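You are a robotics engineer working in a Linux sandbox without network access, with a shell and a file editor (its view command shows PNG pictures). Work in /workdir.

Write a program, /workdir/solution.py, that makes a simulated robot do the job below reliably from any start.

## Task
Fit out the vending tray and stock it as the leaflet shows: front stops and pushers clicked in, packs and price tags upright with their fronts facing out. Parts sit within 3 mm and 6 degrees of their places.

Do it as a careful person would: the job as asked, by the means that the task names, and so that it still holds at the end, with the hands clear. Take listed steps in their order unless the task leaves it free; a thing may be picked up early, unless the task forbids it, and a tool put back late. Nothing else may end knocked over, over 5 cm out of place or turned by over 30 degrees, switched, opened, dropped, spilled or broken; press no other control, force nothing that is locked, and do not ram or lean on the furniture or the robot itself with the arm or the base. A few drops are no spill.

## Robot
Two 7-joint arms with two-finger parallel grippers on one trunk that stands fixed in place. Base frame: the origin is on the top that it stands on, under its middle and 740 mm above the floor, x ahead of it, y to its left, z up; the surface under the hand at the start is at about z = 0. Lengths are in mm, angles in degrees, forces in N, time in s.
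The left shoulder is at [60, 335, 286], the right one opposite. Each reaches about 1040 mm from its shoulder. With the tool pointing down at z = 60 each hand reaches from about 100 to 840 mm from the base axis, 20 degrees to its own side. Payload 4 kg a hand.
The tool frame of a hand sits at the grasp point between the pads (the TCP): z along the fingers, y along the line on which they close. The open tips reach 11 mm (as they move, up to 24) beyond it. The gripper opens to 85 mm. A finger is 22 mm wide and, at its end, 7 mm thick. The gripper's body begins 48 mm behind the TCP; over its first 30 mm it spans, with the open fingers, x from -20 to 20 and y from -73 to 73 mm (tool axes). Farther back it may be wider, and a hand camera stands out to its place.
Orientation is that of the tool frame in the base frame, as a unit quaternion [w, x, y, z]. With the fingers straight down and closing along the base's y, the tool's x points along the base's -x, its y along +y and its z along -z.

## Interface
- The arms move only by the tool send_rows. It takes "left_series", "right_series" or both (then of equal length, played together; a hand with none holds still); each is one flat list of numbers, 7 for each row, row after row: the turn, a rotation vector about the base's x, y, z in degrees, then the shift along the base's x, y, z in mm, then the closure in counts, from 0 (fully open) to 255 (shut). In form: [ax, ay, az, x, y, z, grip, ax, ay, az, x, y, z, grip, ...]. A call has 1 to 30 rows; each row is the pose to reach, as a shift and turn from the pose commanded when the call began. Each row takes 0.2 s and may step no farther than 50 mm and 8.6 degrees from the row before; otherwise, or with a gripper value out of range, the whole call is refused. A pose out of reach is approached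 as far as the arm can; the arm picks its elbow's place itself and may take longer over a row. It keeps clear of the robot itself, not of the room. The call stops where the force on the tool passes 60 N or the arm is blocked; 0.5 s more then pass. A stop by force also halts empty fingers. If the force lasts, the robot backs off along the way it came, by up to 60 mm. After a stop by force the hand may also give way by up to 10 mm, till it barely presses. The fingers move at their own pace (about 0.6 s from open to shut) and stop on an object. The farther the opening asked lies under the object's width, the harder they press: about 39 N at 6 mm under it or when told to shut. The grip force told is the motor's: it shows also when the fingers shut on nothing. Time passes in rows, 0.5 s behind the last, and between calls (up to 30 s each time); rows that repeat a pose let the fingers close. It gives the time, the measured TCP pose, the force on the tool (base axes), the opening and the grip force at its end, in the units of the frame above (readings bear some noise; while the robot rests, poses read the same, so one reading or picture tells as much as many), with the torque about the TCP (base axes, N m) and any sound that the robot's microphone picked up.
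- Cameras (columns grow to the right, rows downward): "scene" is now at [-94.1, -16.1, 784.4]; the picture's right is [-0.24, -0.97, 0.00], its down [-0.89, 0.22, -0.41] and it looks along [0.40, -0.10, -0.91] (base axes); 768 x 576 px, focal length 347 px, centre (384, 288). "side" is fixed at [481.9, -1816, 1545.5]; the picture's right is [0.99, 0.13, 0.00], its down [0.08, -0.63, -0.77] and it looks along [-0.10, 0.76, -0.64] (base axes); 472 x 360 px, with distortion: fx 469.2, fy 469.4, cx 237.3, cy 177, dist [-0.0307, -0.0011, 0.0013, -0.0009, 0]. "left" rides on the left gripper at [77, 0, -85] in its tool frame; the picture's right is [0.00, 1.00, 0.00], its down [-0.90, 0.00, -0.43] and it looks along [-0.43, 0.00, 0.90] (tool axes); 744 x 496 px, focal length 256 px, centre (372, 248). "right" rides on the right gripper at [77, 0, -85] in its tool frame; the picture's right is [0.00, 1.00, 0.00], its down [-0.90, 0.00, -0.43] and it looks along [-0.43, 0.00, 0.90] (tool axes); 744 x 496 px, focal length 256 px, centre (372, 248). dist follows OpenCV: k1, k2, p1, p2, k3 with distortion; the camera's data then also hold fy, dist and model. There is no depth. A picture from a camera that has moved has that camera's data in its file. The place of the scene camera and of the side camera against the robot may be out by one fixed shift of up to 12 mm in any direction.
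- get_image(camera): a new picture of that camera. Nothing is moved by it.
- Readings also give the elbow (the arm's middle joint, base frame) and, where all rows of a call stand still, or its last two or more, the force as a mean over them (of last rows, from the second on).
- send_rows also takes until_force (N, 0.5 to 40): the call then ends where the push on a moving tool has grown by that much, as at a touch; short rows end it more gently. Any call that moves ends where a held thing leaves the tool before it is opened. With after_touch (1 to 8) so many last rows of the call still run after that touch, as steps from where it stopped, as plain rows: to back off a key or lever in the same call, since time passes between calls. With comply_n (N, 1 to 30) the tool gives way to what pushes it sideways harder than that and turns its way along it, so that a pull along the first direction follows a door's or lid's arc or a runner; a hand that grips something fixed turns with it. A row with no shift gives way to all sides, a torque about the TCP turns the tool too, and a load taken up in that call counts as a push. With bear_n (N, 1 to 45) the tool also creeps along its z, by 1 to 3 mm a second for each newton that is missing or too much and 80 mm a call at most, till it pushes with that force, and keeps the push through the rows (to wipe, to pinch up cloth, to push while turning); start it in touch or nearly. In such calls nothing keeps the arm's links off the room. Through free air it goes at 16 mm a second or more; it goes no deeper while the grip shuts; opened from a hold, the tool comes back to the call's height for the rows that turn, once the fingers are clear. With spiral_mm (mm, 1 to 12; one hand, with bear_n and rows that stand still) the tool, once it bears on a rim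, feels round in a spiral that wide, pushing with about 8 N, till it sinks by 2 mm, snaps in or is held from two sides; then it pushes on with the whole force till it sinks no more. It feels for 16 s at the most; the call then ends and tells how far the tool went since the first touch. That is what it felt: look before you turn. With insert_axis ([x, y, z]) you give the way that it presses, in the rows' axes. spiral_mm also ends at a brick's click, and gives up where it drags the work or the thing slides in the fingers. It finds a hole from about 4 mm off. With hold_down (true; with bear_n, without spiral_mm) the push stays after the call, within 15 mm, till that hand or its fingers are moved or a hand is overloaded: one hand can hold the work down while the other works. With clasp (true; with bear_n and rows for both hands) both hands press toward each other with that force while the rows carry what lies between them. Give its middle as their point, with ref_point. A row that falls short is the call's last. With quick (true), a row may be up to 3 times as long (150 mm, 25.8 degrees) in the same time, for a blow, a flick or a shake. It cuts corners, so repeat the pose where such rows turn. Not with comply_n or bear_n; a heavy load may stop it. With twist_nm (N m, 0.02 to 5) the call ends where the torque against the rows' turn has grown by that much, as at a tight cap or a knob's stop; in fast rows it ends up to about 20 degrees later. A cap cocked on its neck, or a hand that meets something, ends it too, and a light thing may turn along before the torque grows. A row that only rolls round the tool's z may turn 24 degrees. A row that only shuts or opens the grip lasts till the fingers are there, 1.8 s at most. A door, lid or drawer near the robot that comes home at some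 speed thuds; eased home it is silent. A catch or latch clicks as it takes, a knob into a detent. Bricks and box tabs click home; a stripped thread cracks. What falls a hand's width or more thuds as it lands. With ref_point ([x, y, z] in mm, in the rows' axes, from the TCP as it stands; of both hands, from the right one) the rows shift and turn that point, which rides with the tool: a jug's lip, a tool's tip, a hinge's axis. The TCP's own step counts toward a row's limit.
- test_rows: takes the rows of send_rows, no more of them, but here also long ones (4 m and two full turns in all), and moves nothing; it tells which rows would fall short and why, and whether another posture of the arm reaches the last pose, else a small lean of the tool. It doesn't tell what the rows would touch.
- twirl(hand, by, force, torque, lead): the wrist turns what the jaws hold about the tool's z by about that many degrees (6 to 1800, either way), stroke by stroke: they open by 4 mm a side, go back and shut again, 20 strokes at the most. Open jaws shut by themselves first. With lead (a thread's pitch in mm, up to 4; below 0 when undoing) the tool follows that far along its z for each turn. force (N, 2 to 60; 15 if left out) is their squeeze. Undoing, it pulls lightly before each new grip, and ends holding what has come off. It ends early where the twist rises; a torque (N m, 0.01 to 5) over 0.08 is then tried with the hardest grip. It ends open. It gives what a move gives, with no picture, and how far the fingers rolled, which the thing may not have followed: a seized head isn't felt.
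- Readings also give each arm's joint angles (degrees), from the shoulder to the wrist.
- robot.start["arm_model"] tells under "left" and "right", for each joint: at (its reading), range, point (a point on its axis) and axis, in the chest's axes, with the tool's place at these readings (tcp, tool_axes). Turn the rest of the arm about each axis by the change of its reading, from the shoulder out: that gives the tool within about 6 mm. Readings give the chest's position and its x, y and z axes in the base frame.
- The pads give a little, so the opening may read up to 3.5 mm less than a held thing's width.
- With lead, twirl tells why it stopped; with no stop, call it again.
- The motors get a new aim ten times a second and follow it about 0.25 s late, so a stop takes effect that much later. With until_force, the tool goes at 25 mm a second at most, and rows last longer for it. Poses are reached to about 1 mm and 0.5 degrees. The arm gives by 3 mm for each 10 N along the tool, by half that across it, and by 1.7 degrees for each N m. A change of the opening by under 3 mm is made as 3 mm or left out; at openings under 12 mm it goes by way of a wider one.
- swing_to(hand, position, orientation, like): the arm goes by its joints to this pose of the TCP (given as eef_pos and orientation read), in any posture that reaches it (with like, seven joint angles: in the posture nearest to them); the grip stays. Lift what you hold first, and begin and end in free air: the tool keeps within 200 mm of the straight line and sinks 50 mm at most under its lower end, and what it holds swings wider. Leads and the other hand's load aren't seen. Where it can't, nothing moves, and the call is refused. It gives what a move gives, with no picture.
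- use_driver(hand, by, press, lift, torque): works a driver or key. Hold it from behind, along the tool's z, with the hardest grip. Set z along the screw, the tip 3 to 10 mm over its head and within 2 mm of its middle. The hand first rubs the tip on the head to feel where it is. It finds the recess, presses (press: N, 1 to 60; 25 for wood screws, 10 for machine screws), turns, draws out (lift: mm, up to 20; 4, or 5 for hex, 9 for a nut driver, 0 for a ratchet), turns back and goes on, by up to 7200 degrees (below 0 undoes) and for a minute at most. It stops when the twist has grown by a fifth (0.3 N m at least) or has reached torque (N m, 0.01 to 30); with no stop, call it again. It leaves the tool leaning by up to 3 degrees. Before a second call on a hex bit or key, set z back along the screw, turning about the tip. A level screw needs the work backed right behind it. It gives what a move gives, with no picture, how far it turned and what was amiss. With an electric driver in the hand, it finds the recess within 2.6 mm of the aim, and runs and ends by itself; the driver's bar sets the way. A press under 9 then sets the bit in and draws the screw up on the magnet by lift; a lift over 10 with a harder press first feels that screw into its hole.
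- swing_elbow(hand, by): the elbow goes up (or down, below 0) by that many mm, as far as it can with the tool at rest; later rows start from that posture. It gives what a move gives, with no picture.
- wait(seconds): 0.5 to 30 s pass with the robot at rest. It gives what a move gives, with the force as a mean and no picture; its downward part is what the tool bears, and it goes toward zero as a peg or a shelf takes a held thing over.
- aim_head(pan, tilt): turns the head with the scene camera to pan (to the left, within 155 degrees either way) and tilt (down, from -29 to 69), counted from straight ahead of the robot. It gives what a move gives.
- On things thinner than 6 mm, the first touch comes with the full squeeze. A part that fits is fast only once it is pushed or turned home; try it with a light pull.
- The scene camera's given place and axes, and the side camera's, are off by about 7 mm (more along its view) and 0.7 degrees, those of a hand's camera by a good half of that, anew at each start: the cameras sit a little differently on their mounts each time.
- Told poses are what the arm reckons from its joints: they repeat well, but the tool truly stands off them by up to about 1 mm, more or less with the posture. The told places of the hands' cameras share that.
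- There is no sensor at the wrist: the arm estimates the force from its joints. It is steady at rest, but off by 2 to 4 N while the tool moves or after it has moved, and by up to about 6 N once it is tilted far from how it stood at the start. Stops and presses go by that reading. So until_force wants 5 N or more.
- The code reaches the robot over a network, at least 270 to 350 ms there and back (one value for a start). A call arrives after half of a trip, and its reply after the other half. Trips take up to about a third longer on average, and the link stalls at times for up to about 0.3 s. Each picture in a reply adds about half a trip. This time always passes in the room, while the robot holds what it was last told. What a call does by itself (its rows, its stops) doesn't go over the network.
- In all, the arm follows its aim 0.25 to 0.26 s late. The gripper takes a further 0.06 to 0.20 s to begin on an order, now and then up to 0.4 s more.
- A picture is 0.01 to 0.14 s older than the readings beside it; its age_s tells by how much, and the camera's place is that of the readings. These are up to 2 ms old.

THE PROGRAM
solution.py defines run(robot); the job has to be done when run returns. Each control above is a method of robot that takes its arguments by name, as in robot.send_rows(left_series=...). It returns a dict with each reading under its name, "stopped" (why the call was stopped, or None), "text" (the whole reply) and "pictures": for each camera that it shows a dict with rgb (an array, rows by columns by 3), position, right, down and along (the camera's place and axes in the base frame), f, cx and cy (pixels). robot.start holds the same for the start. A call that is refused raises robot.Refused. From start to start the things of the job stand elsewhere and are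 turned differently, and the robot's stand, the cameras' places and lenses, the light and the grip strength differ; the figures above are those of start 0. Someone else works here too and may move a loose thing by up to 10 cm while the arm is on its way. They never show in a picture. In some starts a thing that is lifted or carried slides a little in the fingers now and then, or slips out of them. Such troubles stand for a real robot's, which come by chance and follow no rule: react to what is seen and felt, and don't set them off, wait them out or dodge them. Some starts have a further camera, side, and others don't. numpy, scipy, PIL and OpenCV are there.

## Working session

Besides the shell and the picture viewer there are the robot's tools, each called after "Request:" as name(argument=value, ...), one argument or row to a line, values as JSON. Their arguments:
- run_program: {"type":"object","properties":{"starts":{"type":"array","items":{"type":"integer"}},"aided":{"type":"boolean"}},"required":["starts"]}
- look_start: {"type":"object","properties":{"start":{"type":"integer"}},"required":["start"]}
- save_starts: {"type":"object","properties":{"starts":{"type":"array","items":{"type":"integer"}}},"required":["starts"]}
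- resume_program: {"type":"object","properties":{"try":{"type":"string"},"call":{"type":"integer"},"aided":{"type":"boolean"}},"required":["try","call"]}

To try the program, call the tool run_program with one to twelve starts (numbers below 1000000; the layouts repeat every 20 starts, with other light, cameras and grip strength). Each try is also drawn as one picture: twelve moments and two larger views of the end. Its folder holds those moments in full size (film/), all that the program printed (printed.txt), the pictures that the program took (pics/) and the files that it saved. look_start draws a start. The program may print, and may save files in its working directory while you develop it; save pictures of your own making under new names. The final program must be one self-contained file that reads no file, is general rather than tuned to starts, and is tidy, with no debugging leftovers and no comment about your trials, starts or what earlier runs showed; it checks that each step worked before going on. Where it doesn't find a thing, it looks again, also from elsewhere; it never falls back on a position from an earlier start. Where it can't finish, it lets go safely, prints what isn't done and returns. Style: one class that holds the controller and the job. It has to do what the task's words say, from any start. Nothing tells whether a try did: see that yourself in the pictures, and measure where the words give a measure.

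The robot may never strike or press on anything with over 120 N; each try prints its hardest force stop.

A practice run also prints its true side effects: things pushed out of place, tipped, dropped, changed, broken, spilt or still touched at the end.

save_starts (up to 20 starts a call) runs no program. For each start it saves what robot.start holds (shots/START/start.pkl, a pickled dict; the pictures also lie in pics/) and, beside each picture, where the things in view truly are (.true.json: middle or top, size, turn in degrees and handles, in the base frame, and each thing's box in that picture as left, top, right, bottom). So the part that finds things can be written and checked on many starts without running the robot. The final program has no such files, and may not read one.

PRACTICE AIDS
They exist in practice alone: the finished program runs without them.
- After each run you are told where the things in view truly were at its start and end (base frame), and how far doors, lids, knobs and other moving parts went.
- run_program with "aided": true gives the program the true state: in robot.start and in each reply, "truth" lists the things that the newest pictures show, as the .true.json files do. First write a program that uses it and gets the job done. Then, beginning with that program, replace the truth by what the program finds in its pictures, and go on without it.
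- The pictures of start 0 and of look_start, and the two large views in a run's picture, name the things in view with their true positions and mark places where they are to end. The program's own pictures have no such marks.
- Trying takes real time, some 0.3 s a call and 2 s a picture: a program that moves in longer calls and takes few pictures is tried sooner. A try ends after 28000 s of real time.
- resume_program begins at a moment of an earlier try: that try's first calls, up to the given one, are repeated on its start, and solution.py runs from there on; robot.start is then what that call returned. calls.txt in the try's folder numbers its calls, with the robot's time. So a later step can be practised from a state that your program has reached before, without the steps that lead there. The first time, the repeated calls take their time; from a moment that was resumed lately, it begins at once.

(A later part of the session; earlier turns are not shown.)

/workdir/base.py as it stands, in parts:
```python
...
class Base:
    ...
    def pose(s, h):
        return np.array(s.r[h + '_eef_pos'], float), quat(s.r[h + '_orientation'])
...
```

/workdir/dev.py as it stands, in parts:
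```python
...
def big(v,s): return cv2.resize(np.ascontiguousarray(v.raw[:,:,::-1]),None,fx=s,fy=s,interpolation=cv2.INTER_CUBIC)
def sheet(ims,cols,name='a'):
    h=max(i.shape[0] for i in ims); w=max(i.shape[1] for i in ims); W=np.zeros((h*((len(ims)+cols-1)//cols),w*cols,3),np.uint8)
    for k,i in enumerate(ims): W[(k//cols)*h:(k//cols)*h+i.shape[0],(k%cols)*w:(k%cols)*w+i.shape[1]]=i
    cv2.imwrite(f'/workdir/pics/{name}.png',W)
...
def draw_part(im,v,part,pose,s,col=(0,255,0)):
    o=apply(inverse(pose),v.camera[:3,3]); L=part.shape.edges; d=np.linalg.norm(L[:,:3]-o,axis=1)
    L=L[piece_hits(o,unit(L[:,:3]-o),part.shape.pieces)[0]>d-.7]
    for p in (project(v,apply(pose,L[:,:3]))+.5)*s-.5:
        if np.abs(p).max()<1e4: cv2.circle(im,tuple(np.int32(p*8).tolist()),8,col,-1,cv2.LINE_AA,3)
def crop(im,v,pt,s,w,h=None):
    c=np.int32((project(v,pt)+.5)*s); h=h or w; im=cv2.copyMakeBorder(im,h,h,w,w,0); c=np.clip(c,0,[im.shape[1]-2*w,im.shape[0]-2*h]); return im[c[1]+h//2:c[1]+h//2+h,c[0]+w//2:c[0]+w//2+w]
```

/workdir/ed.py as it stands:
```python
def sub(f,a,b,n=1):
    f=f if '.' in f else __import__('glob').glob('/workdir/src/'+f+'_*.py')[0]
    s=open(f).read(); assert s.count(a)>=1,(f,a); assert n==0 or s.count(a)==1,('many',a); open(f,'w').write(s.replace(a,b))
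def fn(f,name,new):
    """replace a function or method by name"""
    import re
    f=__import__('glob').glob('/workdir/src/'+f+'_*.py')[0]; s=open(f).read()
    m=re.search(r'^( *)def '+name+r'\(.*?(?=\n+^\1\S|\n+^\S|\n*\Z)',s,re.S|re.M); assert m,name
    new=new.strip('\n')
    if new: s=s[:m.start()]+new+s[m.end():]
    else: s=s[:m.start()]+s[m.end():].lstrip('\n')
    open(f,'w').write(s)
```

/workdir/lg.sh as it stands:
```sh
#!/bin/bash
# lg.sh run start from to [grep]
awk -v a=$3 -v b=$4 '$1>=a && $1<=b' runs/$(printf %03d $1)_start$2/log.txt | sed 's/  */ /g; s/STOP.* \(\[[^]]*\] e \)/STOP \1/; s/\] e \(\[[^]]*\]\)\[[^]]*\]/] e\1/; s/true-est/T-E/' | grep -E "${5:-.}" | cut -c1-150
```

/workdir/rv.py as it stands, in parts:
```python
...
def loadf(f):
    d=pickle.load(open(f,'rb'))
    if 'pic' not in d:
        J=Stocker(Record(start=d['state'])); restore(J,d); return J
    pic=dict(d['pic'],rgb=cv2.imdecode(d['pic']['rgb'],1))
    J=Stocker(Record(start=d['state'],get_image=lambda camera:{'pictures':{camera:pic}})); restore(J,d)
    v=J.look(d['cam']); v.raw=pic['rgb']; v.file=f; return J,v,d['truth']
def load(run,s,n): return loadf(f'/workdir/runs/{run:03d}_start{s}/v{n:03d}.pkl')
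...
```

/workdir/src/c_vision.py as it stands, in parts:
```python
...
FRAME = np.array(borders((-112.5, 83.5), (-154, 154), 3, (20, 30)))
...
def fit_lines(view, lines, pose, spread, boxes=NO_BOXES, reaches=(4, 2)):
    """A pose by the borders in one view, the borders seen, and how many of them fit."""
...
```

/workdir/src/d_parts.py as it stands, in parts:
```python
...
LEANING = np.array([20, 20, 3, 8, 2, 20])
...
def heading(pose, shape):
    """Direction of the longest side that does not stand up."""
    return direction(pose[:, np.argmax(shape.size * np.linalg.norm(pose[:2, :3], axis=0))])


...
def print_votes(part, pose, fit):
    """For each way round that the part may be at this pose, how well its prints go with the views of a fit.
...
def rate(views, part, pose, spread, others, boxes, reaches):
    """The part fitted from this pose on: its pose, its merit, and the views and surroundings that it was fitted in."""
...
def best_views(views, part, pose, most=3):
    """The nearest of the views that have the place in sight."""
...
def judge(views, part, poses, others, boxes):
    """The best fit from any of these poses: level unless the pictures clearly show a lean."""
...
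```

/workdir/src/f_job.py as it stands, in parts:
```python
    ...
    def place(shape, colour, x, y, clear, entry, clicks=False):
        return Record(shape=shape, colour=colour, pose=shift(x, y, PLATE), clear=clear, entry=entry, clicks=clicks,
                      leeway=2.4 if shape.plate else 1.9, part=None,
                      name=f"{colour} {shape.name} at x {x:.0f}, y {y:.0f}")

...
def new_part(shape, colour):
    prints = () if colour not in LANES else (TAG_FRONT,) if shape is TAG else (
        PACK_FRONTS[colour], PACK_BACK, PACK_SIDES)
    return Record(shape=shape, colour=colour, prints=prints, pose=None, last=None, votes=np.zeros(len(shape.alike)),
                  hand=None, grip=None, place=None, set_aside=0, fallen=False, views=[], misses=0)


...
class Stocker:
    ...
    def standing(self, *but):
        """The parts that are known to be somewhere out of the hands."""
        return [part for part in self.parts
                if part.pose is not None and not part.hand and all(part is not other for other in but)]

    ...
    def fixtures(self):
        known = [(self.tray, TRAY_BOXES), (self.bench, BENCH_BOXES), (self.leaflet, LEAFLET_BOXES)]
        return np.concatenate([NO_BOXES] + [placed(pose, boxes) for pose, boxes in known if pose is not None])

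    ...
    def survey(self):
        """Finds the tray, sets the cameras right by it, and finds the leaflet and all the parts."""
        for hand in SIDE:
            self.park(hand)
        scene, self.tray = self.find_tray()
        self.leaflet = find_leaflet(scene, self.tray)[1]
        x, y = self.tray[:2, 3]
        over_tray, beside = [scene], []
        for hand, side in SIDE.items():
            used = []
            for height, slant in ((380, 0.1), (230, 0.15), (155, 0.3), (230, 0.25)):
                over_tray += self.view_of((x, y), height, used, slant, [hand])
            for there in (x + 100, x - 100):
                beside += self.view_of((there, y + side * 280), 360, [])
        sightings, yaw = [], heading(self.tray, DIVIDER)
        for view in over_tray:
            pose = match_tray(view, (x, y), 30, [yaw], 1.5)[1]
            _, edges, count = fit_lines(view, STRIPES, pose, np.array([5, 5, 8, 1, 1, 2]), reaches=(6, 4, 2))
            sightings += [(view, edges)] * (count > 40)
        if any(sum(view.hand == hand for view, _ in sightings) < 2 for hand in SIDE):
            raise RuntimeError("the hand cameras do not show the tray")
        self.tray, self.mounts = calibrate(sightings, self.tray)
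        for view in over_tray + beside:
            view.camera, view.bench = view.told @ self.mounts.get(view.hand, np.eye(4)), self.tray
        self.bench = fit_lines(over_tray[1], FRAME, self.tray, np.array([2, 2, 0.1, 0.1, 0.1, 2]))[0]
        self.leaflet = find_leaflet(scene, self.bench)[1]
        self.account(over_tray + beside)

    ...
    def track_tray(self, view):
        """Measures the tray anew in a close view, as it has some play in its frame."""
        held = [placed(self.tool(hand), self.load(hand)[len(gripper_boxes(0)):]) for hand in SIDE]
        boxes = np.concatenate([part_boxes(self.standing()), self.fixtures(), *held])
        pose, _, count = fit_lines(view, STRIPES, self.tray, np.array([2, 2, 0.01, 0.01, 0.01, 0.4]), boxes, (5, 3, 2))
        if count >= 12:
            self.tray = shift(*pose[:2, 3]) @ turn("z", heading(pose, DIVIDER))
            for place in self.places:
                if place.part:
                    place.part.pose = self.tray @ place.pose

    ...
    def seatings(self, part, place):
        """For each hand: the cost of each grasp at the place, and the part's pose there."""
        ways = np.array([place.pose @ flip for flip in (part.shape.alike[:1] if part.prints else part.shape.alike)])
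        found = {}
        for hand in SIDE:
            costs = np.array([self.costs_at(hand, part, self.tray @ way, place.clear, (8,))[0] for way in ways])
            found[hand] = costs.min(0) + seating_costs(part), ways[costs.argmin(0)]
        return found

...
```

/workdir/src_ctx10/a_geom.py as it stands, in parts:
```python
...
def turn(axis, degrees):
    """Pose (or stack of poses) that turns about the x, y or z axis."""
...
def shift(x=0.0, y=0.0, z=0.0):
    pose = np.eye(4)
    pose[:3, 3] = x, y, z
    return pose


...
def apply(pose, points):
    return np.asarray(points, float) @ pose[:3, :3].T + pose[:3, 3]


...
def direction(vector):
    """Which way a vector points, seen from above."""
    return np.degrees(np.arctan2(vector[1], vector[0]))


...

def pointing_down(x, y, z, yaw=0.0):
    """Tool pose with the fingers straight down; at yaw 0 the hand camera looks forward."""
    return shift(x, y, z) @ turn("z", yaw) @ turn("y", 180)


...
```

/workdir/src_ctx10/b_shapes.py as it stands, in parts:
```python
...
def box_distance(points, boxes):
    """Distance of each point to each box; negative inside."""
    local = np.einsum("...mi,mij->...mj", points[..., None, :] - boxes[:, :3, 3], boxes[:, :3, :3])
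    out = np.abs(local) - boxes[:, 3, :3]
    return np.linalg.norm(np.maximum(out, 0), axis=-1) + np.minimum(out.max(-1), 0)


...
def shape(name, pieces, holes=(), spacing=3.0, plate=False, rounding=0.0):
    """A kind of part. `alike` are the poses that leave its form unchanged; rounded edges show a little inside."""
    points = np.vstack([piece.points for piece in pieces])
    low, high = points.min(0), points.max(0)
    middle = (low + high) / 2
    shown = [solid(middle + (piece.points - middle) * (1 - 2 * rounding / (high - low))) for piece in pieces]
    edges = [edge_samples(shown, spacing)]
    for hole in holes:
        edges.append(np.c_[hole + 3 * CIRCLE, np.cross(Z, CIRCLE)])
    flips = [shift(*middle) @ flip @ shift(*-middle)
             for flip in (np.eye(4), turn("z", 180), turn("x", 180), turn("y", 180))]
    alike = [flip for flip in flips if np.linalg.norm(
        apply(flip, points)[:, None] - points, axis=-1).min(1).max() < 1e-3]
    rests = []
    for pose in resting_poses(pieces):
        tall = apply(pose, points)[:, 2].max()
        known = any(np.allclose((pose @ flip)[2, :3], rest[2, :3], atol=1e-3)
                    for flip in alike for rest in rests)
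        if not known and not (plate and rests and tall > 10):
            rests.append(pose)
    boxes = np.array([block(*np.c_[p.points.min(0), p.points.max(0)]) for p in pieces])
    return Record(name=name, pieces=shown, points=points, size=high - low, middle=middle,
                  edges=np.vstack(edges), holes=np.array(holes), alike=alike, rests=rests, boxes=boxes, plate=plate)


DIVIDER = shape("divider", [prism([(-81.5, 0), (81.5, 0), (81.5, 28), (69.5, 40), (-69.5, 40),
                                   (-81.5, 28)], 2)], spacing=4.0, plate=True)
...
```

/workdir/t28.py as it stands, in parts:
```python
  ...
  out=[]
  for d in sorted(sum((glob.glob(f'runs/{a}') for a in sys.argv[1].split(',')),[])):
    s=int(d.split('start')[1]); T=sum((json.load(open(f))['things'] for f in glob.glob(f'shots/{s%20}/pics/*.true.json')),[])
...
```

```bash
cd /workdir && export OMP_NUM_THREADS=1 && python3 - <<'E'
from ed import *
sub('b','''    alike = [flip for flip in flips if np.linalg.norm(
        apply(flip, points)[:, None] - points, axis=-1).min(1).max() < 1e-3]''','''    alike = np.array([flip for flip in flips
                      if np.linalg.norm(apply(flip, points)[:, None] - points, axis=-1).min(1).max() < 1e-3])''')
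sub('f','ways = np.array([place.pose @ flip for flip in (part.shape.alike[:1] if part.prints else part.shape.alike)])','ways = place.pose @ (part.shape.alike[:1] if part.prints else part.shape.alike)')
E
cat > t31.py <<'E'
# votes on fallen / set-aside printed parts, relative to the way round that the run took after that view
from rv import *
for d in sorted(sum((glob.glob(f'runs/{a}') for a in sys.argv[1].split(',')),[])):
    F=sorted(glob.glob(d+'/v*.pkl')); out=[]
    for f,g in zip(F,F[1:]):
        q=pickle.load(open(g,'rb'))['parts']
        ks=[k for k,p in enumerate(q) if p['prints'] and (p['fallen'] or p['set_aside']) and p['pose'] is not None and p['place'] is None and not p['hand']]
        if not ks: continue
        J,v,T=loadf(f)
        for k in ks:
            p=J.parts[k]; pose=q[k]['pose']
            if p.hand or not best_views([v],p,pose): continue
            ft=rate([v],p,pose,LEANING,J.standing(p),J.fixtures(),(4,2.5,1.5)); e=print_votes(p,ft.pose,ft)
            if ft.merit>.5: out.append(f"{f[-7:-4]}{p.colour[0]}{p.shape.name[0]} x{pose[2,0]:.0f}z{pose[2,2]:.0f} m{ft.merit:.2f} L{q[k].get('lead',0):.0f} "+','.join(f'{x:.0f}' for x in (e-e[0])[1:]))
    if out: print(d[5:],' | '.join(out).replace('-0,','0,').replace('m0.','m'))
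E
python3 t31.py '018*,019*,020*' | cut -c1-900
```

```text
018_start80 096ps x-0z1 m85 L7 -9,-4,-4 | 098ps x0z1 m85 L0 0,0,0 | 099ps x0z1 m69 L0 0,-22,-22 | 100ps x0z1 m76 L0 -4,-19,-17 | 101ps x0z1 m77 L2 0,-11,-11 | 102ps x-0z1 m79 L6 -11,-5,-4 | 103ps x-0z1 m83 L7 -9,-4,-3
018_start82 074ts x0z1 m86 L6 -7,-8,-5
018_start83 071rp x0z1 m90 L1 0,0,0 | 072rp x-0z1 m81 L7 -26,-23,-26 | 073rp x0z1 m89 L7 0,0,0 | 074rp x-0z1 m87 L7 0,0,0 | 080tp x0z1 m88 L0 0,0,0 | 081tp x-0z1 m84 L1 -42,0,-24 | 082tp x-0z1 m87 L2 0,0,0 | 083tp x0z1 m89 L2 0,0,0 | 084tp x0z1 m88 L2 0,0,0 | 085tp x0z1 m77 L9 -42,-24,-42 | 086tp x-0z1 m89 L9 0,0,0 | 088tp x1z0 m88 L0 -42,0,-42 | 089tp x1z0 m72 L1 -32,0,-11 | 091tp x1z0 m89 L0 -42,0,-42 | 092tp x1z0 m81 L0 -16,0,-13 | 093tp x1z0 m81 L1 -13,0,-0 | 096tp x1z0 m92 L1 -39,0,-19 | 098tp x1z0 m89 L1 -42,0,-42 | 099tp x1z0 m92 L1 -42,0,-42 | 102tp x1z-0 m93 L1 -42,0,-42 | 103tp x1z-0 m91 L1 -42,0,-42 | 104tp x1z-0 m90 L1 -42,0,-42 | 105tp x1z0 m92 L1 -42,0,-42 | 106tp x1z0 m93 L1 -42,0,-42 | 107tp x1z0 m94 L1 -42,0,-42 | 109tp x1z0 m91 L0 -42,0,-42 | 110tp x1z0 m90 L0 -42,0,-42 | 111tp x1z0 m87 L1 -42,0,-42 | 112tp x1z-0 m94 L1 -42,0,-42 | 113tp x1z-0 m94 L1 -42,0,-42 | 114tp x
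018_start84 052pp x0z1 m90 L0 0,0,0 | 053pp x0z1 m92 L1 -42,0,-24 | 054pp x-0z1 m92 L2 0,0,0 | 055pp x-0z1 m92 L2 0,0,0 | 056pp x-0z1 m88 L2 0,0,0 | 057pp x-0z1 m80 L11 -45,-31,-45 | 058pp x-0z1 m89 L11 0,0,0 | 068tp x1z0 m88 L0 -42,0,-42 | 069tp x1z0 m93 L0 -42,0,-42 | 070tp x1z0 m88 L0 -42,0,-42 | 071tp x1z0 m93 L0 -42,0,-42 | 072tp x1z0 m88 L0 -42,0,-42 | 073tp x1z0 m92 L0 -42,0,-42 | 074tp x1z-0 m92 L0 -42,0,-42 | 075tp x1z-0 m92 L0 -42,0,-42 | 076tp x1z-0 m92 L0 -42,0,-42 | 078tp x1z-0 m95 L0 -42,0,-42 | 079tp x1z-0 m91 L0 -42,0,-42 | 080tp x1z0 m90 L0 -42,0,-42 | 081tp x1z-0 m94 L0 -42,0,-42 | 082tp x1z0 m90 L0 -42,0,-42 | 083tp x1z0 m93 L0 -42,0,-42 | 104rl x0z1 m64 L0 0,0,0 | 105rl x0z1 m79 L0 0,-34,-34 | 106rl x0z1 m78 L0 -11,-48,-44 | 107rl x0z1 m78 L0 -12,-42,-38 | 108rl x0z1 m77 L0 0,-35,-35 | 108ps x-0z1 m80 L20 -5,-2,2 | 109rl x-0z1 m94 L8 -17,-16,-15 | 109ps x-0z1 m77 L20 
018_start86 079tp x0z1 m88 L1 0,0,0 | 080tp x-0z1 m84 L1 -42,0,-24 | 081tp x0z1 m85 L2 0,0,0 | 082tp x-0z1 m88 L2 0,0,0 | 083tp x0z1 m89 L2 0,0,0 | 084tp x0z1 m67 L8 -44,-25,-44 | 085tp x0z1 m90 L8 0,0,0 | 106rl x0z1 m86 L0 0,0,0 | 107rl x0z1 m81 L0 0,-30,-30 | 108rl x0z1 m86 L0 17,-5,-9 | 109rl x0z1 m92 L6 -14,-20,-15 | 110rl x0z1 m83 L7 0,-23,-23
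018_start87 070ts x0z-0 m69 L1 0,-24,-24 | 071ts x0z-0 m73 L1 0,-24,-24 | 072ts x0z-0 m72 L1 -12,-41,-30 | 073ts x0z-0 m83 L2 0,-23,-23 | 074ts x-0z-0 m76 L7 -24,-39,-41 | 075ts x0z0 m80 L7 0,-24,-24 | 076ts x0z0 m80 L7 0,-24,-24 | 077ts x0z0 m74 L7 -13,-42,-30 | 078ts x0z0 m74 L7 -7,-35,-27 | 079ts x-0z-0 m83 L7 0,-23,-23
018_start90 063tp x-1z0 m74 L12 -45,-38,-45 | 064tp x-1z0 m60 L18 -26,-18,-26 | 065tp x-1z0 m68 L30 -46,-41,-46 | 066tp x-1z-0 m68 L36 -45,-36,-45 | 068tp x-1z-0 m77 L11 -44,-32,-44 | 069tp x-1z-0 m79 L20 -44,-31,-44 | 070tp x-1z0 m78 L31 -45,-34,-45 | 071tp x-1z0 m80 L41 -43,-34,-43 | 081ps x-0z1 m74 L3 -12,-6,-7 | 082ps x-0z1 m80 L3 -13,-31,-30 | 083ps x-0z1 m82 L3 0,-22,-22 | 084ps x-0z1 m76 L4 -12,-7,-7 | 085ps x-0z1 m76 L4 -13,-7,-7 | 086ps x-0z1 m75 L4 -13,-7,-7 | 087ps x-0z1 m87 L6 -14,-9,-8 | 097ts x-0z1 m80 L12 -10,-3,-6
018_start92 103ps x0z1 m85 L7 -10,-14,-8 | 113ts x0z1 m77 L20 0,-24,-24 | 115ts x0z1 m78 L20 -6,-8,-6 | 117ts x1z-0 m87 L13 -31,-21,-23 | 118ts x1z-0 m76 L13 -14,-27,-31 | 120ts x1z0 m82 L24 -28,-18,-23 | 121ts x1z0 m86 L38 -33,-26,-27 | 122ts x1z0 m89 L42 -33,-22,-24 | 124ts x-0z0 m71 L1 0,-24,-24 | 125ts x-0z0 m78 L1 -3,-21,-17 | 126ts x-0z0 m74 L1 0,-21,-21 | 127ts x-0z-0 m71 L2 0,-23,-23 | 128ts x0z-0 m69 L5 -4,-29,-26 | 129ts x0z0 m82 L5 0,-24,-24
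018_start95 072ps x0z1 m87 L13 -13,-7,-8 | 073ps x0z1 m76 L13 0,-22,-22 | 075ps x-0z1 m85 L13 -12,-6,-7 | 076ps x-0z1 m83 L13 -12,-6,-7 | 077ps x-0z1 m84 L13 -12,-6,-7 | 078ps x-0z1 m76 L13 0,-22,-22 | 080ps x-0z1 m83 L13 -13,-6,-7 | 081ps x-0z1 m85 L13 -12,-6,-7 | 082ps x-0z1 m84 L13 -12,-6,-7 | 083ps x-0z1 m90 L13 0,0,0 | 085ps x0z1 m82 L13 -8,-10,-5
018_start97 068ps x0z1 m76 L5 -6,-7,-4
019_start84 001tp x1z-0 m95 L0 -42,0,-42 | 002tp x1z-0 m91 L0 -42,0,-42 | 003tp x1z0 m92 L0 -42,0,-42 | 004tp x1z-0 m94 L0 -42,0,-42 | 005tp x1z0 m91 L0 -42,0,-42 | 006tp x1z0 m92 L0 -42,0,-42 | 008tp x0z1 m80 L0 0,0,0 | 009tp x0z1 m73 L0 0,0,0 | 010tp x-0z1 m90 L1 -40,0,-37 | 011tp x0z-1 m71 L4 -49,-25,-49 | 012tp x0z-1 m70 L4 0,0,0 | 013tp x-0z-1 m71 L4 0,0,0 | 015tp x0z1 m64 L4 0,0,0 | 016tp x0z1 m65 L4 0,0,0 | 017tp x-0z1 m92 L4 -38,0,-35 | 018tp x0z1 m70 L4 -43,-16,-43 | 019tp x0z1 m69 L4 -44,-18,-44 | 020tp x0z1 m57 L4 0,0,0 | 022tp x0z1 m72 L4 0,0,0 | 023tp x0z1 m76 L4 0,0,0 | 024tp x0z1 m67 L4 -45,-22,-45 | 025tp x0z1 m67 L4 -45,-22,-45 | 026tp x0z1 m72 L4 0,0,0 | 027tp x0z1 m76 L4 0,0,0
020_start100 067tp x1z0 m88 L0 -42,0,-42 | 068tp x1z0 m94 L1 -42,0,-40 | 069tp x1z0 m86 L1 -40,0,-42 | 070tp x1z0 m89 L1 -38,0,-40 | 071tp x1z0 m93 L1 -42,0,-41 | 072tp x1z0 m92 L1 -41,0,-42 | 073tp x1z0 m88 L1 -38,0,-42 | 074tp x1z0 m88 L1 -38,0,-42 | 075tp x1z0 m91 L1 -38,0,-40 | 077tp x-0z1 m82 L1 0,0,0 | 078tp x-0z1 m79 L1 0,0,0 | 079tp x-0z1 m91 L1 -42,0,-41 | 080tp x0z-1 m77 L7 -49,-32,-49 | 081tp x0z-1 m85 L7 0,0,0
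020_start110 068ps x-0z1 m89 L11 -14,-16,-14 | 070ps x0z1 m82 L41 -6,-5,-1 | 071ps x-0z1 m82 L41 -3,-13,-12 | 072ps x0z1 m82 L41 -16,-19,-15 | 073ps x-0z1 m87 L11 -11,-12,-7 | 073ps x0z1 m88 L41 -14,-16,-13 | 074ps x-0z1 m88 L11 -8,-9,-5 | 075ps x0z1 m88 L41 -9,-10,-8 | 077ps x-0z1 m85 L11 -8,-9,-5 | 079ps x0z1 m88 L11 -9,-10,-7 | 089ts x0z1 m87 L14 -9,-11,-6
020_start111 066ps x-0z1 m87 L20 -9,-12,-7
020_start113 078ts x-0z1 m69 L13 -16,-37,-27 | 079ts x-0z1 m73 L13 -20,-23,-12 | 080ts x0z1 m73 L13 -9,-11,-8
020_start114 091pp x-0z1 m83 L31 -1,0,0 | 092pp x-0z1 m88 L31 -34,0,-17 | 093pp x-0z1 m85 L31 -39,0,-24 | 094pp x-0z1 m83 L31 -3,0,-2 | 095pp x-0z1 m90 L31 0,0,0 | 097pp x0z1 m81 L1 0,0,0 | 098pp x-0z1 m80 L2 -40,0,-28 | 099pp x-0z1 m82 L2 -40,0,-27 | 100pp x-0z1 m86 L2 0,0,0 | 101pp x0z1 m85 L3 0,0,0 | 103pp x0z1 m79 L3 0,0,0 | 104pp x-0z1 m72 L3 0,0,0 | 105pp x0z1 m75 L7 -48,-26,-48 | 106pp x0z1 m73 L7 0,0,0 | 112rp x0z1 m85 L1 0,0,0 | 113rp x0z1 m91 L1 -39,0,-19 | 114rp x0z1 m84 L2 0,0,0 | 115rp x0z1 m87 L2 0,0,0 | 116rp x-0z1 m75 L2 0,0,0 | 117rp x-0z1 m85 L8 -27,-20,-27 | 118rp x0z1 m90 L8 0,0,0 | 125tp x0z1 m73 L22 -4,0,-1 | 126tp x0z1 m86 L22 -36,0,-19 | 127tp x0z1 m75 L22 -43,-24,-43 | 128tp x0z1 m90 L22 0,0,0 | 130tp x-0z1 m60 L22 0,0,0
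020_start115 066ps x0z1 m80 L12 -7,-10,-5
020_start116 047ts x-0z1 m84 L7 -8,-10,-4 | 051ts x-0z1 m69 L7 -7,-10,-11 | 067ts x-0z1 m80 L7 -32,-43,-43 | 068ts x0z1 m70 L7 0,-20,-20 | 069ts x0z1 m71 L7 0,-18,-18 | 070ts x0z1 m82 L7 -22,-38,-40 | 071ts x0z1 m80 L7 -32,-44,-44 | 072ts x0z1 m82 L7 0,0,0 | 073ts x0z1 m82 L7 0,0,0 | 074ts x0z1 m85 L7 -26,-39,-39 | 075ts x0z1 m85 L7 -29,-42,-43 | 076ts x0z1 m85 L7 -11,-12,-8
```

```bash
cd /workdir && export OMP_NUM_THREADS=1; ./lg.sh 20 114 237 280 'look|note white|tray| l ' | cut -c1-110; cat > t32.py <<'E'
# crops of a part's ends in a view, with the fit from judge: run start x,y n...
from rv import *
run,s=map(int,sys.argv[1:3]); xy=np.array(list(map(float,sys.argv[3].split(',')))); ims=[]
for n in sys.argv[4:]:
    J,v,T=load(run,s,int(n)); p=min([q for q in J.standing() if q.shape is DIVIDER],key=lambda q:np.linalg.norm(apply(q.pose,q.shape.middle)[:2]-xy))
    f=judge([v],p,[p.pose],J.standing(p),J.fixtures()); print(n,apply(p.pose,p.shape.middle),apply(f.pose,p.shape.middle),f.merit,v.camera[:3,3])
    im=big(v,2); draw_part(im,v,p,f.pose,2); ims.append(crop(im,v,apply(f.pose,p.shape.middle),2,400,700))
sheet(ims,3)
E
python3 t32.py 20 114 298,227 22 23
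```

```text
 237.6 l 3 [228.6 0.9 121.8] e[0.3 0.6 0.5] F [-0.7 0. -0.1] g 12.0 0.0
 237.6 look 21 left call 93 [ 25 36 -42 108 13 51 -70]
 237.6 tray [ 0.1 -0.2 0. ][ 0. 0. -0.] 
 248.9 l 10 [298.7 228.2 145.3] e[ 0.2 -0.1 0.3] F [-1.6 -0.4 -1.5] g 18.0 0.1
 248.9 look 22 left call 96 [-16 25 -45 120 13 56 -36]
 248.9 note white divider [293.9 226.7 20. ] 0v t0 m0.84 sh1.00 L0 
 248.9 note white divider [297.1 261.6 20. ] 0v t0 m0.85 sh1.00 L0 
 253.6 l 1 [295.3 226.3 102.4] e[-0.1 -0.4 -1.2] F [-1.6 0.3 -1. ] g 18.0 0.0
 253.6 look 23 left call 99 [-12 30 -41 124 18 48 -40]
 253.6 note white divider [292.6 226.8 20. ] 0v t0 m0.73 sh1.00 L0 
 253.6 note white divider [296.9 262.2 20. ] 0v t0 m0.85 sh0.94 L0 
 258.3 l 1 [294.3 226.8 99.3] e[ 0.3 0. -0.3] F [-0.6 -0.1 -0.7] g 18.0 0.0
 261.9 l 13 9 [293.6 226.7 48.2] e[-0.4 -0.1 -0.4] F [-1. 0. 0.1] g 18.0 0.1
 263.6 l 2 [293.8 226.8 48.5] e[-0.2 0. -0.1] F [-0.9 -0.1 0.1] g 4.0 33.9
 265.1 l 3 [293.9 226.8 94.1] e[0.1 0. 0.6] F [-1. -0.5 -1.5] g 4.0 34.0
 268.0 l 6 [228.4 -10.8 87.9] e[ 0.3 -0.6 -0.6] F [-0.4 1.7 -1.9] g 4.0 33.4
 268.0 look 24 left call 106 [ 28 40 -38 108 14 47 -71] HELD 
 268.0 tray [0.3 0.1 0. ][ 0. 0. -0.] 
 269.7 l 1 [228.6 -10.3 86.7] e[ 0.1 -0.2 0.2] F [-0.6 1.2 -1.9] g 4.0 33.7
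 271.2 l 3 8 [228.2 -9.2 78.4] e[-0.3 0.9 -0.1] F [-0.5 -0.1 -0.9] g 4.0 33.8
 274.2 l 16 7 STOP [227.6 -10.1 68.7] e[-0.9 -0. 13.2] F [-2.2 -0.7 -1.4] g 4.0 34.4
 275.7 l 2 [228.6 -10. 68.7] e[1. 0.1 0. ] F [-1.8 -1.1 -0.8] g 12.0 0.0
 277.4 l 4 [229.4 -9.8 114.4] e[0.8 0.2 0.7] F [-1. -1.2 -2.6] g 12.0 0.0
 279.6 l 3 [229.9 -99.4 134.4] e[ 0.3 0.4 -0.2] F [-0.5 -0.1 -1.2] g 12.0 0.0
 279.6 look 25 left call 114 [ 36 43 -39 90 13 61 -75]
 279.6 tray [0. 0.2 0. ][0. 0. 0.] 
 279.6 note white divider [227.4 -5.4 32. ] 1v t0 m0.82 sh1.00 L0 
22 [297.   228.27  20.01] [293.93 226.71  20.  ] 0.8369194816760956 [398.31 224.39 209.57]
23 [293.93 226.71  20.  ] [292.57 226.8   20.01] 0.7269777091710758 [395.1  222.79 167.27]
```

View /workdir/pics/a.png

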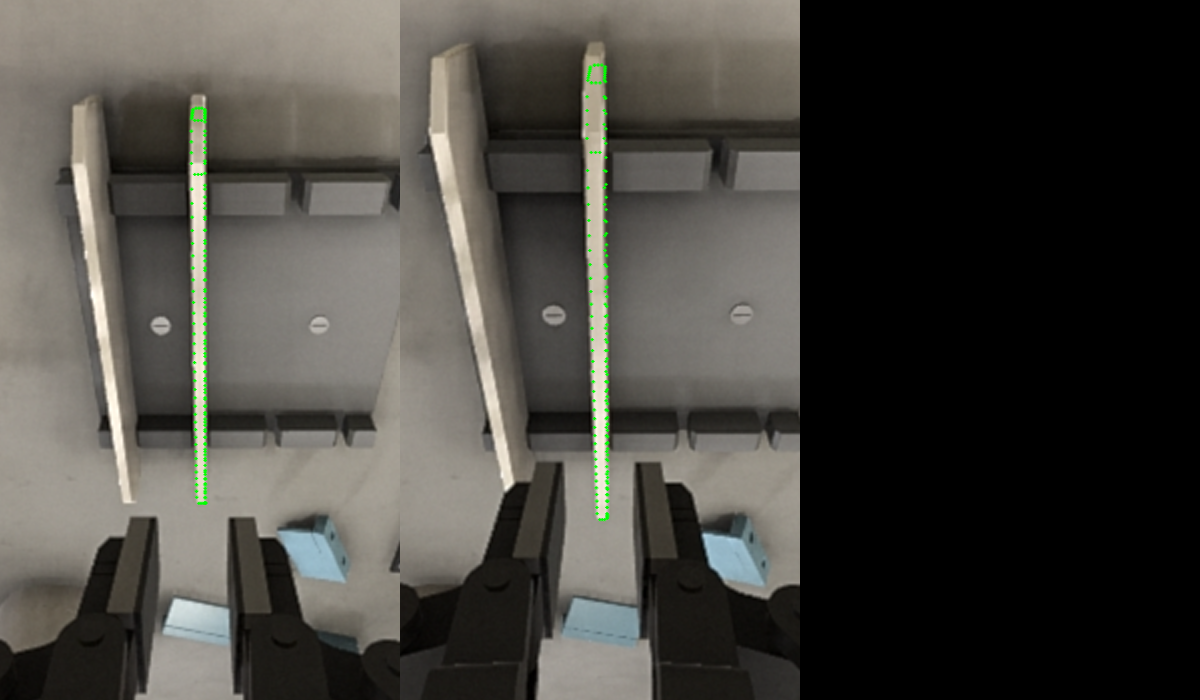

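```bash
cd /workdir && export OMP_NUM_THREADS=1; grep -h survey runs/020_start114/log.txt | cut -c1-120; for s in 100 101 104 105 109 110 111 113 114 115 116 118; do echo -n "$s: "; grep "note white" runs/020_start$s/log.txt | head -24 | sed 's/.*\[ *[-0-9.]* *[-0-9.]* *\([-0-9.]*\) *\].*/\1/' | tr '\n' ' '; echo; done; python3 - <<'E'
from rv import *
J,v,T=load(20,114,22); B=J.fixtures(); p=min([q for q in J.standing() if q.shape is DIVIDER],key=lambda q:np.linalg.norm(q.pose[:2,3]-(298,227)))
m=apply(p.pose,p.shape.middle); print(m,J.bench[:3,3]); print((B[:,2,3]+B[:,3,2])[19:23],box_distance(m*(1,1,0)+Z,B)[19:23])
E
```

```text
 115.5 survey [234.7 -50.3] -0.11 -0.15 [233.9 -50.5] [459.7 -55.1] {'left': (array([ 2.5, -1.9, -4.5]), array([ 0.1, -0
100: 5. 2. 24. 24.1 24.1 4. 2. 24.1 24.1 3.5 2. 24.1 24.1 3.8 2. 24.1 3.4 2. 4.5 2. 5.1 2. 2. 2. 
101: 24.4 20. 24.4 24.4 20. 24.5 24.5 24.5 20. 24.5 24.5 24.5 24.5 24.5 24.5 24.5 24.5 24.5 24.5 24.5 24.5 24.5 24.5 24.5 
104: 23.9 23.9 20. 24. 24. 23.9 20. 23.9 23.9 23.9 20. 23.9 23.9 23.9 20. 23.9 20. 20. 23.9 20. 23.9 23.9 24. 
105: 24.2 20. 24.2 20. 20. 24.2 24.2 20. 20. 24.2 24.2 20. 24.2 24.2 20. 24.2 24.2 20. 24.2 20. 24.2 20. 20. 20. 
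109: 20. 24.1 24.1 20. 20. 24.1 24.1 20. 20. 24.1 24.1 20. 24.1 24.1 20. 24.1 24.1 20. 24.1 20. 24.1 20. 20. 20. 
110: 24.1 24.1 24.1 24.1 24.1 24.1 24.1 24.1 24.1 24.1 24.1 24.1 24.1 24.1 24.1 24.1 24.1 24.1 24.1 24.1 24.1 24.1 24.1 24.1 
111: 24. 24.1 20. 24.1 24.1 24.1 20. 24.1 24.1 24.1 20. 24.1 24.1 24.1 20. 24.1 20. 24.1 20. 24.1 20. 20. 20. 
113: 20. 24.3 24.4 20. 20. 24.4 24.4 20. 20. 24.4 24.4 20. 24.4 24.4 20. 24.4 24.4 20. 24.4 20. 24.4 20. 20. 20. 
114: 20. 20.1 23.3 20.1 20. 20. 20. 20. 20. 20. 20. 20. 20. 20. 20. 20. 20. 20. 20. 20. 20. 20. 32. 38.8 
115: 20. 24.3 24.3 20. 20. 20. 24.3 24.3 20. 20. 24.3 24.3 24.3 24.3 24.3 24.3 20. 24.3 20. 24.3 24.3 24.3 
116: 23.9 23.9 23.9 20. 24. 24. 24. 20. 24. 24. 20. 24. 24. 20. 24. 24. 20. 24. 20. 24. 20. 20. 20. 
118: 2. 24. 23.9 20. 24. 5.3 23.9 20. 24. 5.2 23.9 20. 24. 5.4 20. 24. 4.9 20. 20. 5. 20. 4.6 6.1 6. 
[297.   228.27  20.01] [233.86 -50.53   1.3 ]
[1000.37    5.17    5.07   18.27] [402.59   0.17 174.11  46.81]
```

```bash
cd /workdir && export OMP_NUM_THREADS=1; python3 - <<'E'
from ed import *
sub('a','''def pointing_down(''','''def on_the_level(pose):
    """The pose brought flat onto the table."""
    return shift(*pose[:2, 3]) @ turn("z", direction(pose[:, 0]))


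def pointing_down(''')
sub('f','self.bench = fit_lines(over_tray[1], FRAME, self.tray, np.array([2, 2, 0.1, 0.1, 0.1, 2]))[0]','self.bench = on_the_level(fit_lines(over_tray[1], FRAME, self.tray, np.array([2, 2, 0.1, 0.1, 0.1, 2]))[0])')
sub('f','self.tray = shift(*pose[:2, 3]) @ turn("z", heading(pose, DIVIDER))','self.tray = on_the_level(pose)')
sub('f','sightings, yaw = [], heading(self.tray, DIVIDER)','sightings, yaw = [], direction(self.tray[:, 0])')
E
./lg.sh 20 114 891 2100 '!!|== fill|FIT|^ ?[0-9.]+ - (hand|put|move|unw)|STIR|LOW' | cut -c1-110 | grep -v "FIT white" | head -75
```

```text
 891.5 LOW [ 0.1 -0.4 1.3]
 898.4 == fill ['blue front stop at x -72, y 0'] call 383
 916.8 - hand_over
 946.3 - unwind
 971.1 LOW [-0.2 -0.2 0.9]
 978.0 == fill ['blue front stop at x -72, y -70'] call 422
 978.0 - unwind
1001.1 !! pick no clear way for the left hand
1001.1 == fill ['blue front stop at x -72, y -70'] call 425
1026.5 - hand_over
1035.4 - unwind
1074.7 LOW [-0.1 -0.4 0.8]
1081.4 == fill ['orange pusher at x 6, y 70'] call 462
1121.8 LOW [ 0.2 -0.1 1.3]
1131.0 == fill ['orange pusher at x 6, y 0'] call 485
1182.5 STIR False [-0.3 0.4 6.7] -> [ 0.4 -0.1 6.5] 18s
1182.5 LOW [ 0.4 -0.1 6.5]
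1192.4 == fill ['orange pusher at x 6, y -70'] call 517
1192.4 - move_aside
1222.2 - put_down
1234.8 == fill ['orange pusher at x 6, y -70'] call 535
1288.3 STIR False [-0.3 -0. 4.7] -> [-0.5 -0. 4.7] 18s
1288.3 LOW [-0.5 -0. 4.7]
1297.3 == fill ['purple price tag at x -100, y 70'] call 567
1327.1 LOW [-0.1 0.6 8. ]
1332.0 FIT purple price tag m0.71 sh0.71 L1 [-2.1 -4.7 -1.1] 10.4 
1332.0 !! seat the price tag is off by 5.3 mm and 10.4 degrees
1332.0 == fill ['purple price tag at x -100, y 70'] call 588
1362.8 - move_aside
1390.0 !! send the price tag left the hand
1390.0 == fill ['purple price tag at x -100, y 70'] call 608
1417.4 - move_aside
1440.8 - put_down
1456.8 == fill ['purple price tag at x -100, y 70'] call 635
1529.2 LOW [-0.3 0.2 0.2]
1534.3 FIT purple price tag m0.77 sh0.73 L1 [ 0.2 -0.1 -0. ] 0.4 
1534.3 == fill ['red price tag at x -100, y 0'] call 671
1555.2 !! send the price tag left the hand
1555.2 == fill ['red price tag at x -100, y 0'] call 681
1634.7 LOW [ 0.2 0. -4. ]
1641.2 FIT red price tag m0.84 sh0.78 L1 [ 0.3 0.2 -0. ] 0.2 
1641.2 == fill ['teal price tag at x -100, y -70'] call 721
1683.0 LOW [ 0.4 -0.3 8. ]
1687.8 FIT teal price tag m0.76 sh0.77 L1 [-0.9 2.7 -0.4] 5.0 
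1687.8 !! seat the price tag is off by 2.9 mm and 5.0 degrees
1687.8 == fill ['teal price tag at x -100, y -70'] call 744
1708.2 - move_aside
1733.4 - put_down
1750.5 == fill ['teal price tag at x -100, y -70'] call 766
1783.0 LOW [-0.2 -0.7 0.1]
1787.8 FIT teal price tag m0.81 sh0.78 L1 [-0.2 -0.5 -0. ] 0.1 
1787.8 == fill ['purple small pack at x -22, y 70'] call 787
1825.9 LOW [ 0.4 -0.6 -0.2]
1831.0 FIT purple small pack m0.75 sh1.00 L4 [ 0.2 -1.2 0. ] 0.2 
1831.0 == fill ['purple small pack at x -49, y 70'] call 808
1868.6 LOW [-0.7 0.8 0.2]
1873.4 FIT purple small pack m0.75 sh0.49 L0 [ 1.4 -0.8 0. ] 0.2 
1873.4 == fill ['teal small pack at x -22, y -70'] call 828
1907.5 LOW [-0.1 -0.5 -0. ]
1912.6 FIT teal small pack m0.77 sh0.85 L4 [-1.6 -0.2 -0. ] 0.2 
1912.6 == fill ['teal small pack at x -49, y -70'] call 849
1955.0 LOW [ 0.2 0.6 -0.6]
1960.0 FIT teal small pack m0.77 sh0.54 L1 [-0. 0.3 0. ] 0.2 
1960.0 == fill ['red large pack at x -36, y 0'] call 872
2003.8 LOW [-0.5 -0.1 4.9]
2008.7 FIT red large pack m0.67 sh0.98 L4 [ 0.9 -0.7 0. ] 0.1 
2022.2 FIT purple price tag m0.82 sh0.82 L3 [ 0.4 -1.1 -0. ] 0.1 
2022.2 FIT red price tag m0.84 sh0.81 L2 [0.5 0.1 0. ] 0.0 
2022.2 FIT teal price tag m0.82 sh0.81 L2 [ 0.4 -0.2 -0. ] 0.1 
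2022.2 FIT purple small pack m0.87 sh0.77 L2 [ 0.6 -1.3 -0. ] 0.4 
2022.2 FIT purple small pack m0.83 sh0.89 L3 [ 1. -1.3 0. ] 0.2 
2022.2 FIT teal small pack m0.79 sh0.82 L1 [-1. -0.3 -0. ] 0.0 
2022.2 FIT teal small pack m0.80 sh0.89 L5 [ 0.3 0.4 -0. ] 0.6 
2022.2 FIT red large pack m0.75 sh0.97 L10 [ 0.9 -1. 0. ] 0.3 
```

```bash
cd /workdir && export OMP_NUM_THREADS=1; for s in 110 113 101; do t=$(grep '!!' runs/020_start$s/log.txt | head -1 | awk '{print int($1)}'); echo "-- $s"; ./lg.sh 20 $s $((t-28)) $((t+1)) | grep -v "note [bro]" | cut -c1-105 | tail -n 17; done
```

```text
-- 110
 851.2 note purple small pack [ 172.4 -339.9 37. ] 0v t0 m0.89 sh1.00 L10 
 851.2 plan left 5.1 [ 169.9 -340.5 81.6] lean 15 open 64 cpu 0.5
 853.7 l 1 [ 170. -340.8 132.1] e[ 0.1 -0.3 -0.5] F [ 0.3 0.4 -0.4] g 63.2 0.0
 857.2 l 13 9 [ 170. -340.4 81.5] e[ 0.1 0.1 -0.1] F [-0.3 1. 0.9] g 63.2 0.1
 858.9 l 2 [ 170. -340.1 81.3] e[ 0.1 0.4 -0.3] F [-0.2 0.8 0.4] g 50.0 19.6
 860.3 l 3 [ 170. -339.9 126.3] e[0. 0.2 0. ] F [ 0.2 1.1 -0.3] g 50.0 19.8
 864.8 l 15 [230.3 21.3 175.6] e[-0.1 0.3 0.3] F [ 0.1 -0.1 -1.3] g 50.0 19.5
 864.8 look 66 left call 410 [ 29 25 -29 108 -1 58 -57] HELD 
 864.8 tray [ 1.6 -0. 0. ][ 0. 0. -0.] 
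 866.5 l 1 [232.7 21.4 172.5] e[ 0.7 0.4 -0.8] F [ 0. 0.3 -0.6] g 50.0 19.4
 867.5 l 1 8 [232.4 21.4 171.4] e[0.4 0.4 0.1] F [-0.2 0.6 -0.4] g 50.0 19.2
 869.1 l 28 7 STOP [232.2 20.7 167. ] e[ 0.2 -0.3 78.7] F [0. 0.7 0.9] g 50.0 19.0
 869.1 LOW [ 0.2 -0.3 73.7]
 869.1 !! seat the small pack does not go into its place
 869.1 == fill ['purple small pack at x -49, y 70'] call 413
 869.1 - free_hands
 869.1 - put_down
-- 113
 955.1 note teal small pack [ 437.9 -258.7 35.2] 0v t0 m0.81 sh1.00 L8 
 955.1 plan right 3.6 [ 435.4 -258.8 81.6] lean 15 open 58 cpu 1.1
 958.5 r 1 [ 435.8 -258.8 132.5] e[ 0.4 0. -0.1] F [ 1.3 0.3 -1.3] g 57.6 0.0
 962.0 r 13 9 [ 435.1 -258.7 81.3] e[-0.3 0.1 -0.3] F [ 2. 0.9 -0.6] g 57.6 0.0
 963.7 r 2 [ 435.1 -258.6 81.8] e[-0.3 0.2 0.2] F [ 2. 0.7 -0.1] g 49.6 11.8
 965.3 r 4 [ 434.7 -258.6 127.1] e[-0.4 0. 0.3] F [ 2.5 0.2 -1.8] g 49.6 11.6
 969.2 r 11 [ 284.2 -118.4 176. ] e[-0.6 0.3 0.2] F [ 0.7 0.3 -2.7] g 49.6 11.0
 969.2 look 77 right call 443 [ 29 19 -8 112 -7 61 -32] HELD 
 969.2 tray [-0.5 -0.1 0. ][ 0. 0. -0.] 
 970.8 r 1 [ 284.1 -118.7 173.1] e[-0.1 0.1 -0.7] F [ 2. 1.2 -1.5] g 49.6 11.3
 971.9 r 1 8 [ 284.3 -118.5 171.9] e[0.1 0.3 0.1] F [ 3.1 1. -2.1] g 49.6 11.4
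 973.5 r 28 7 STOP [ 284.6 -117.8 167.3] e[ 0.4 1. 78.5] F [ 1.1 -0.9 -1.7] g 49.2 11.0
 973.5 LOW [ 0.4 1. 73.5]
 973.5 !! seat the small pack does not go into its place
 973.5 == fill ['teal small pack at x -49, y -70'] call 446
 973.5 - free_hands
 973.5 - put_down
-- 101
 293.1 l 6 [328.2 99.4 67.8] e[-1.1 -1.5 2.3] F [-1.5 1.8 4.3] g 4.0 33.7
 295.1 l 6 [325.5 99. 68.3] e[ 0.5 -0.3 2.8] F [1.3 3.3 6.8] g 4.0 33.5
 297.1 l 6 [328.1 99.2 67.2] e[-2.2 -0.5 1.7] F [-2.4 1.8 6.8] g 4.0 33.6
 298.1 l 1 [328.3 99. 68.2] e[ 0.2 -0.2 1. ] F [2.5 1.5 2.3] g 4.0 33.8
 298.1 STIR True [ 0.7 0.6 10.7] -> [ 1.6 -0.6 9.9] 9s
 300.0 l 10 7 STOP [327.6 98.9 66.3] e[-0.5 -0.3 13. ] F [1.9 2.4 1.7] g 4.0 33.6
 300.0 LOW [ 0.9 -0.7 8. ]
 301.4 l 2 [327.6 99. 66.2] e[ 0. 0.1 -0.1] F [0.3 3.5 0.2] g 12.1 0.1
 302.8 l 3 [327.2 98.3 111.3] e[-0.4 -0.7 0.1] F [-0.5 1.9 0.3] g 12.1 0.0
 304.8 l 3 [327.1 7.8 130.4] e[ 0.1 -0.5 -0.4] F [-1. 3.2 1.5] g 12.1 0.1
 304.8 look 29 left call 139 [ 45 28 -9 107 7 45 -58]
 304.8 tray [0.1 0.4 0. ][0. 0. 0.] 
 304.8 FIT white divider m0.88 sh1.00 L0 [-0.5 2.9 0. ] 2.4 
 304.8 note white divider [326.1 102.9 32. ] 1v t0 m0.88 sh1.00 L0 
 304.8 !! seat the divider is off by 2.9 mm and 2.4 degrees
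 304.8 == fill ['white divider at x -8, y 100'] call 139
 304.8 - free_hands
```

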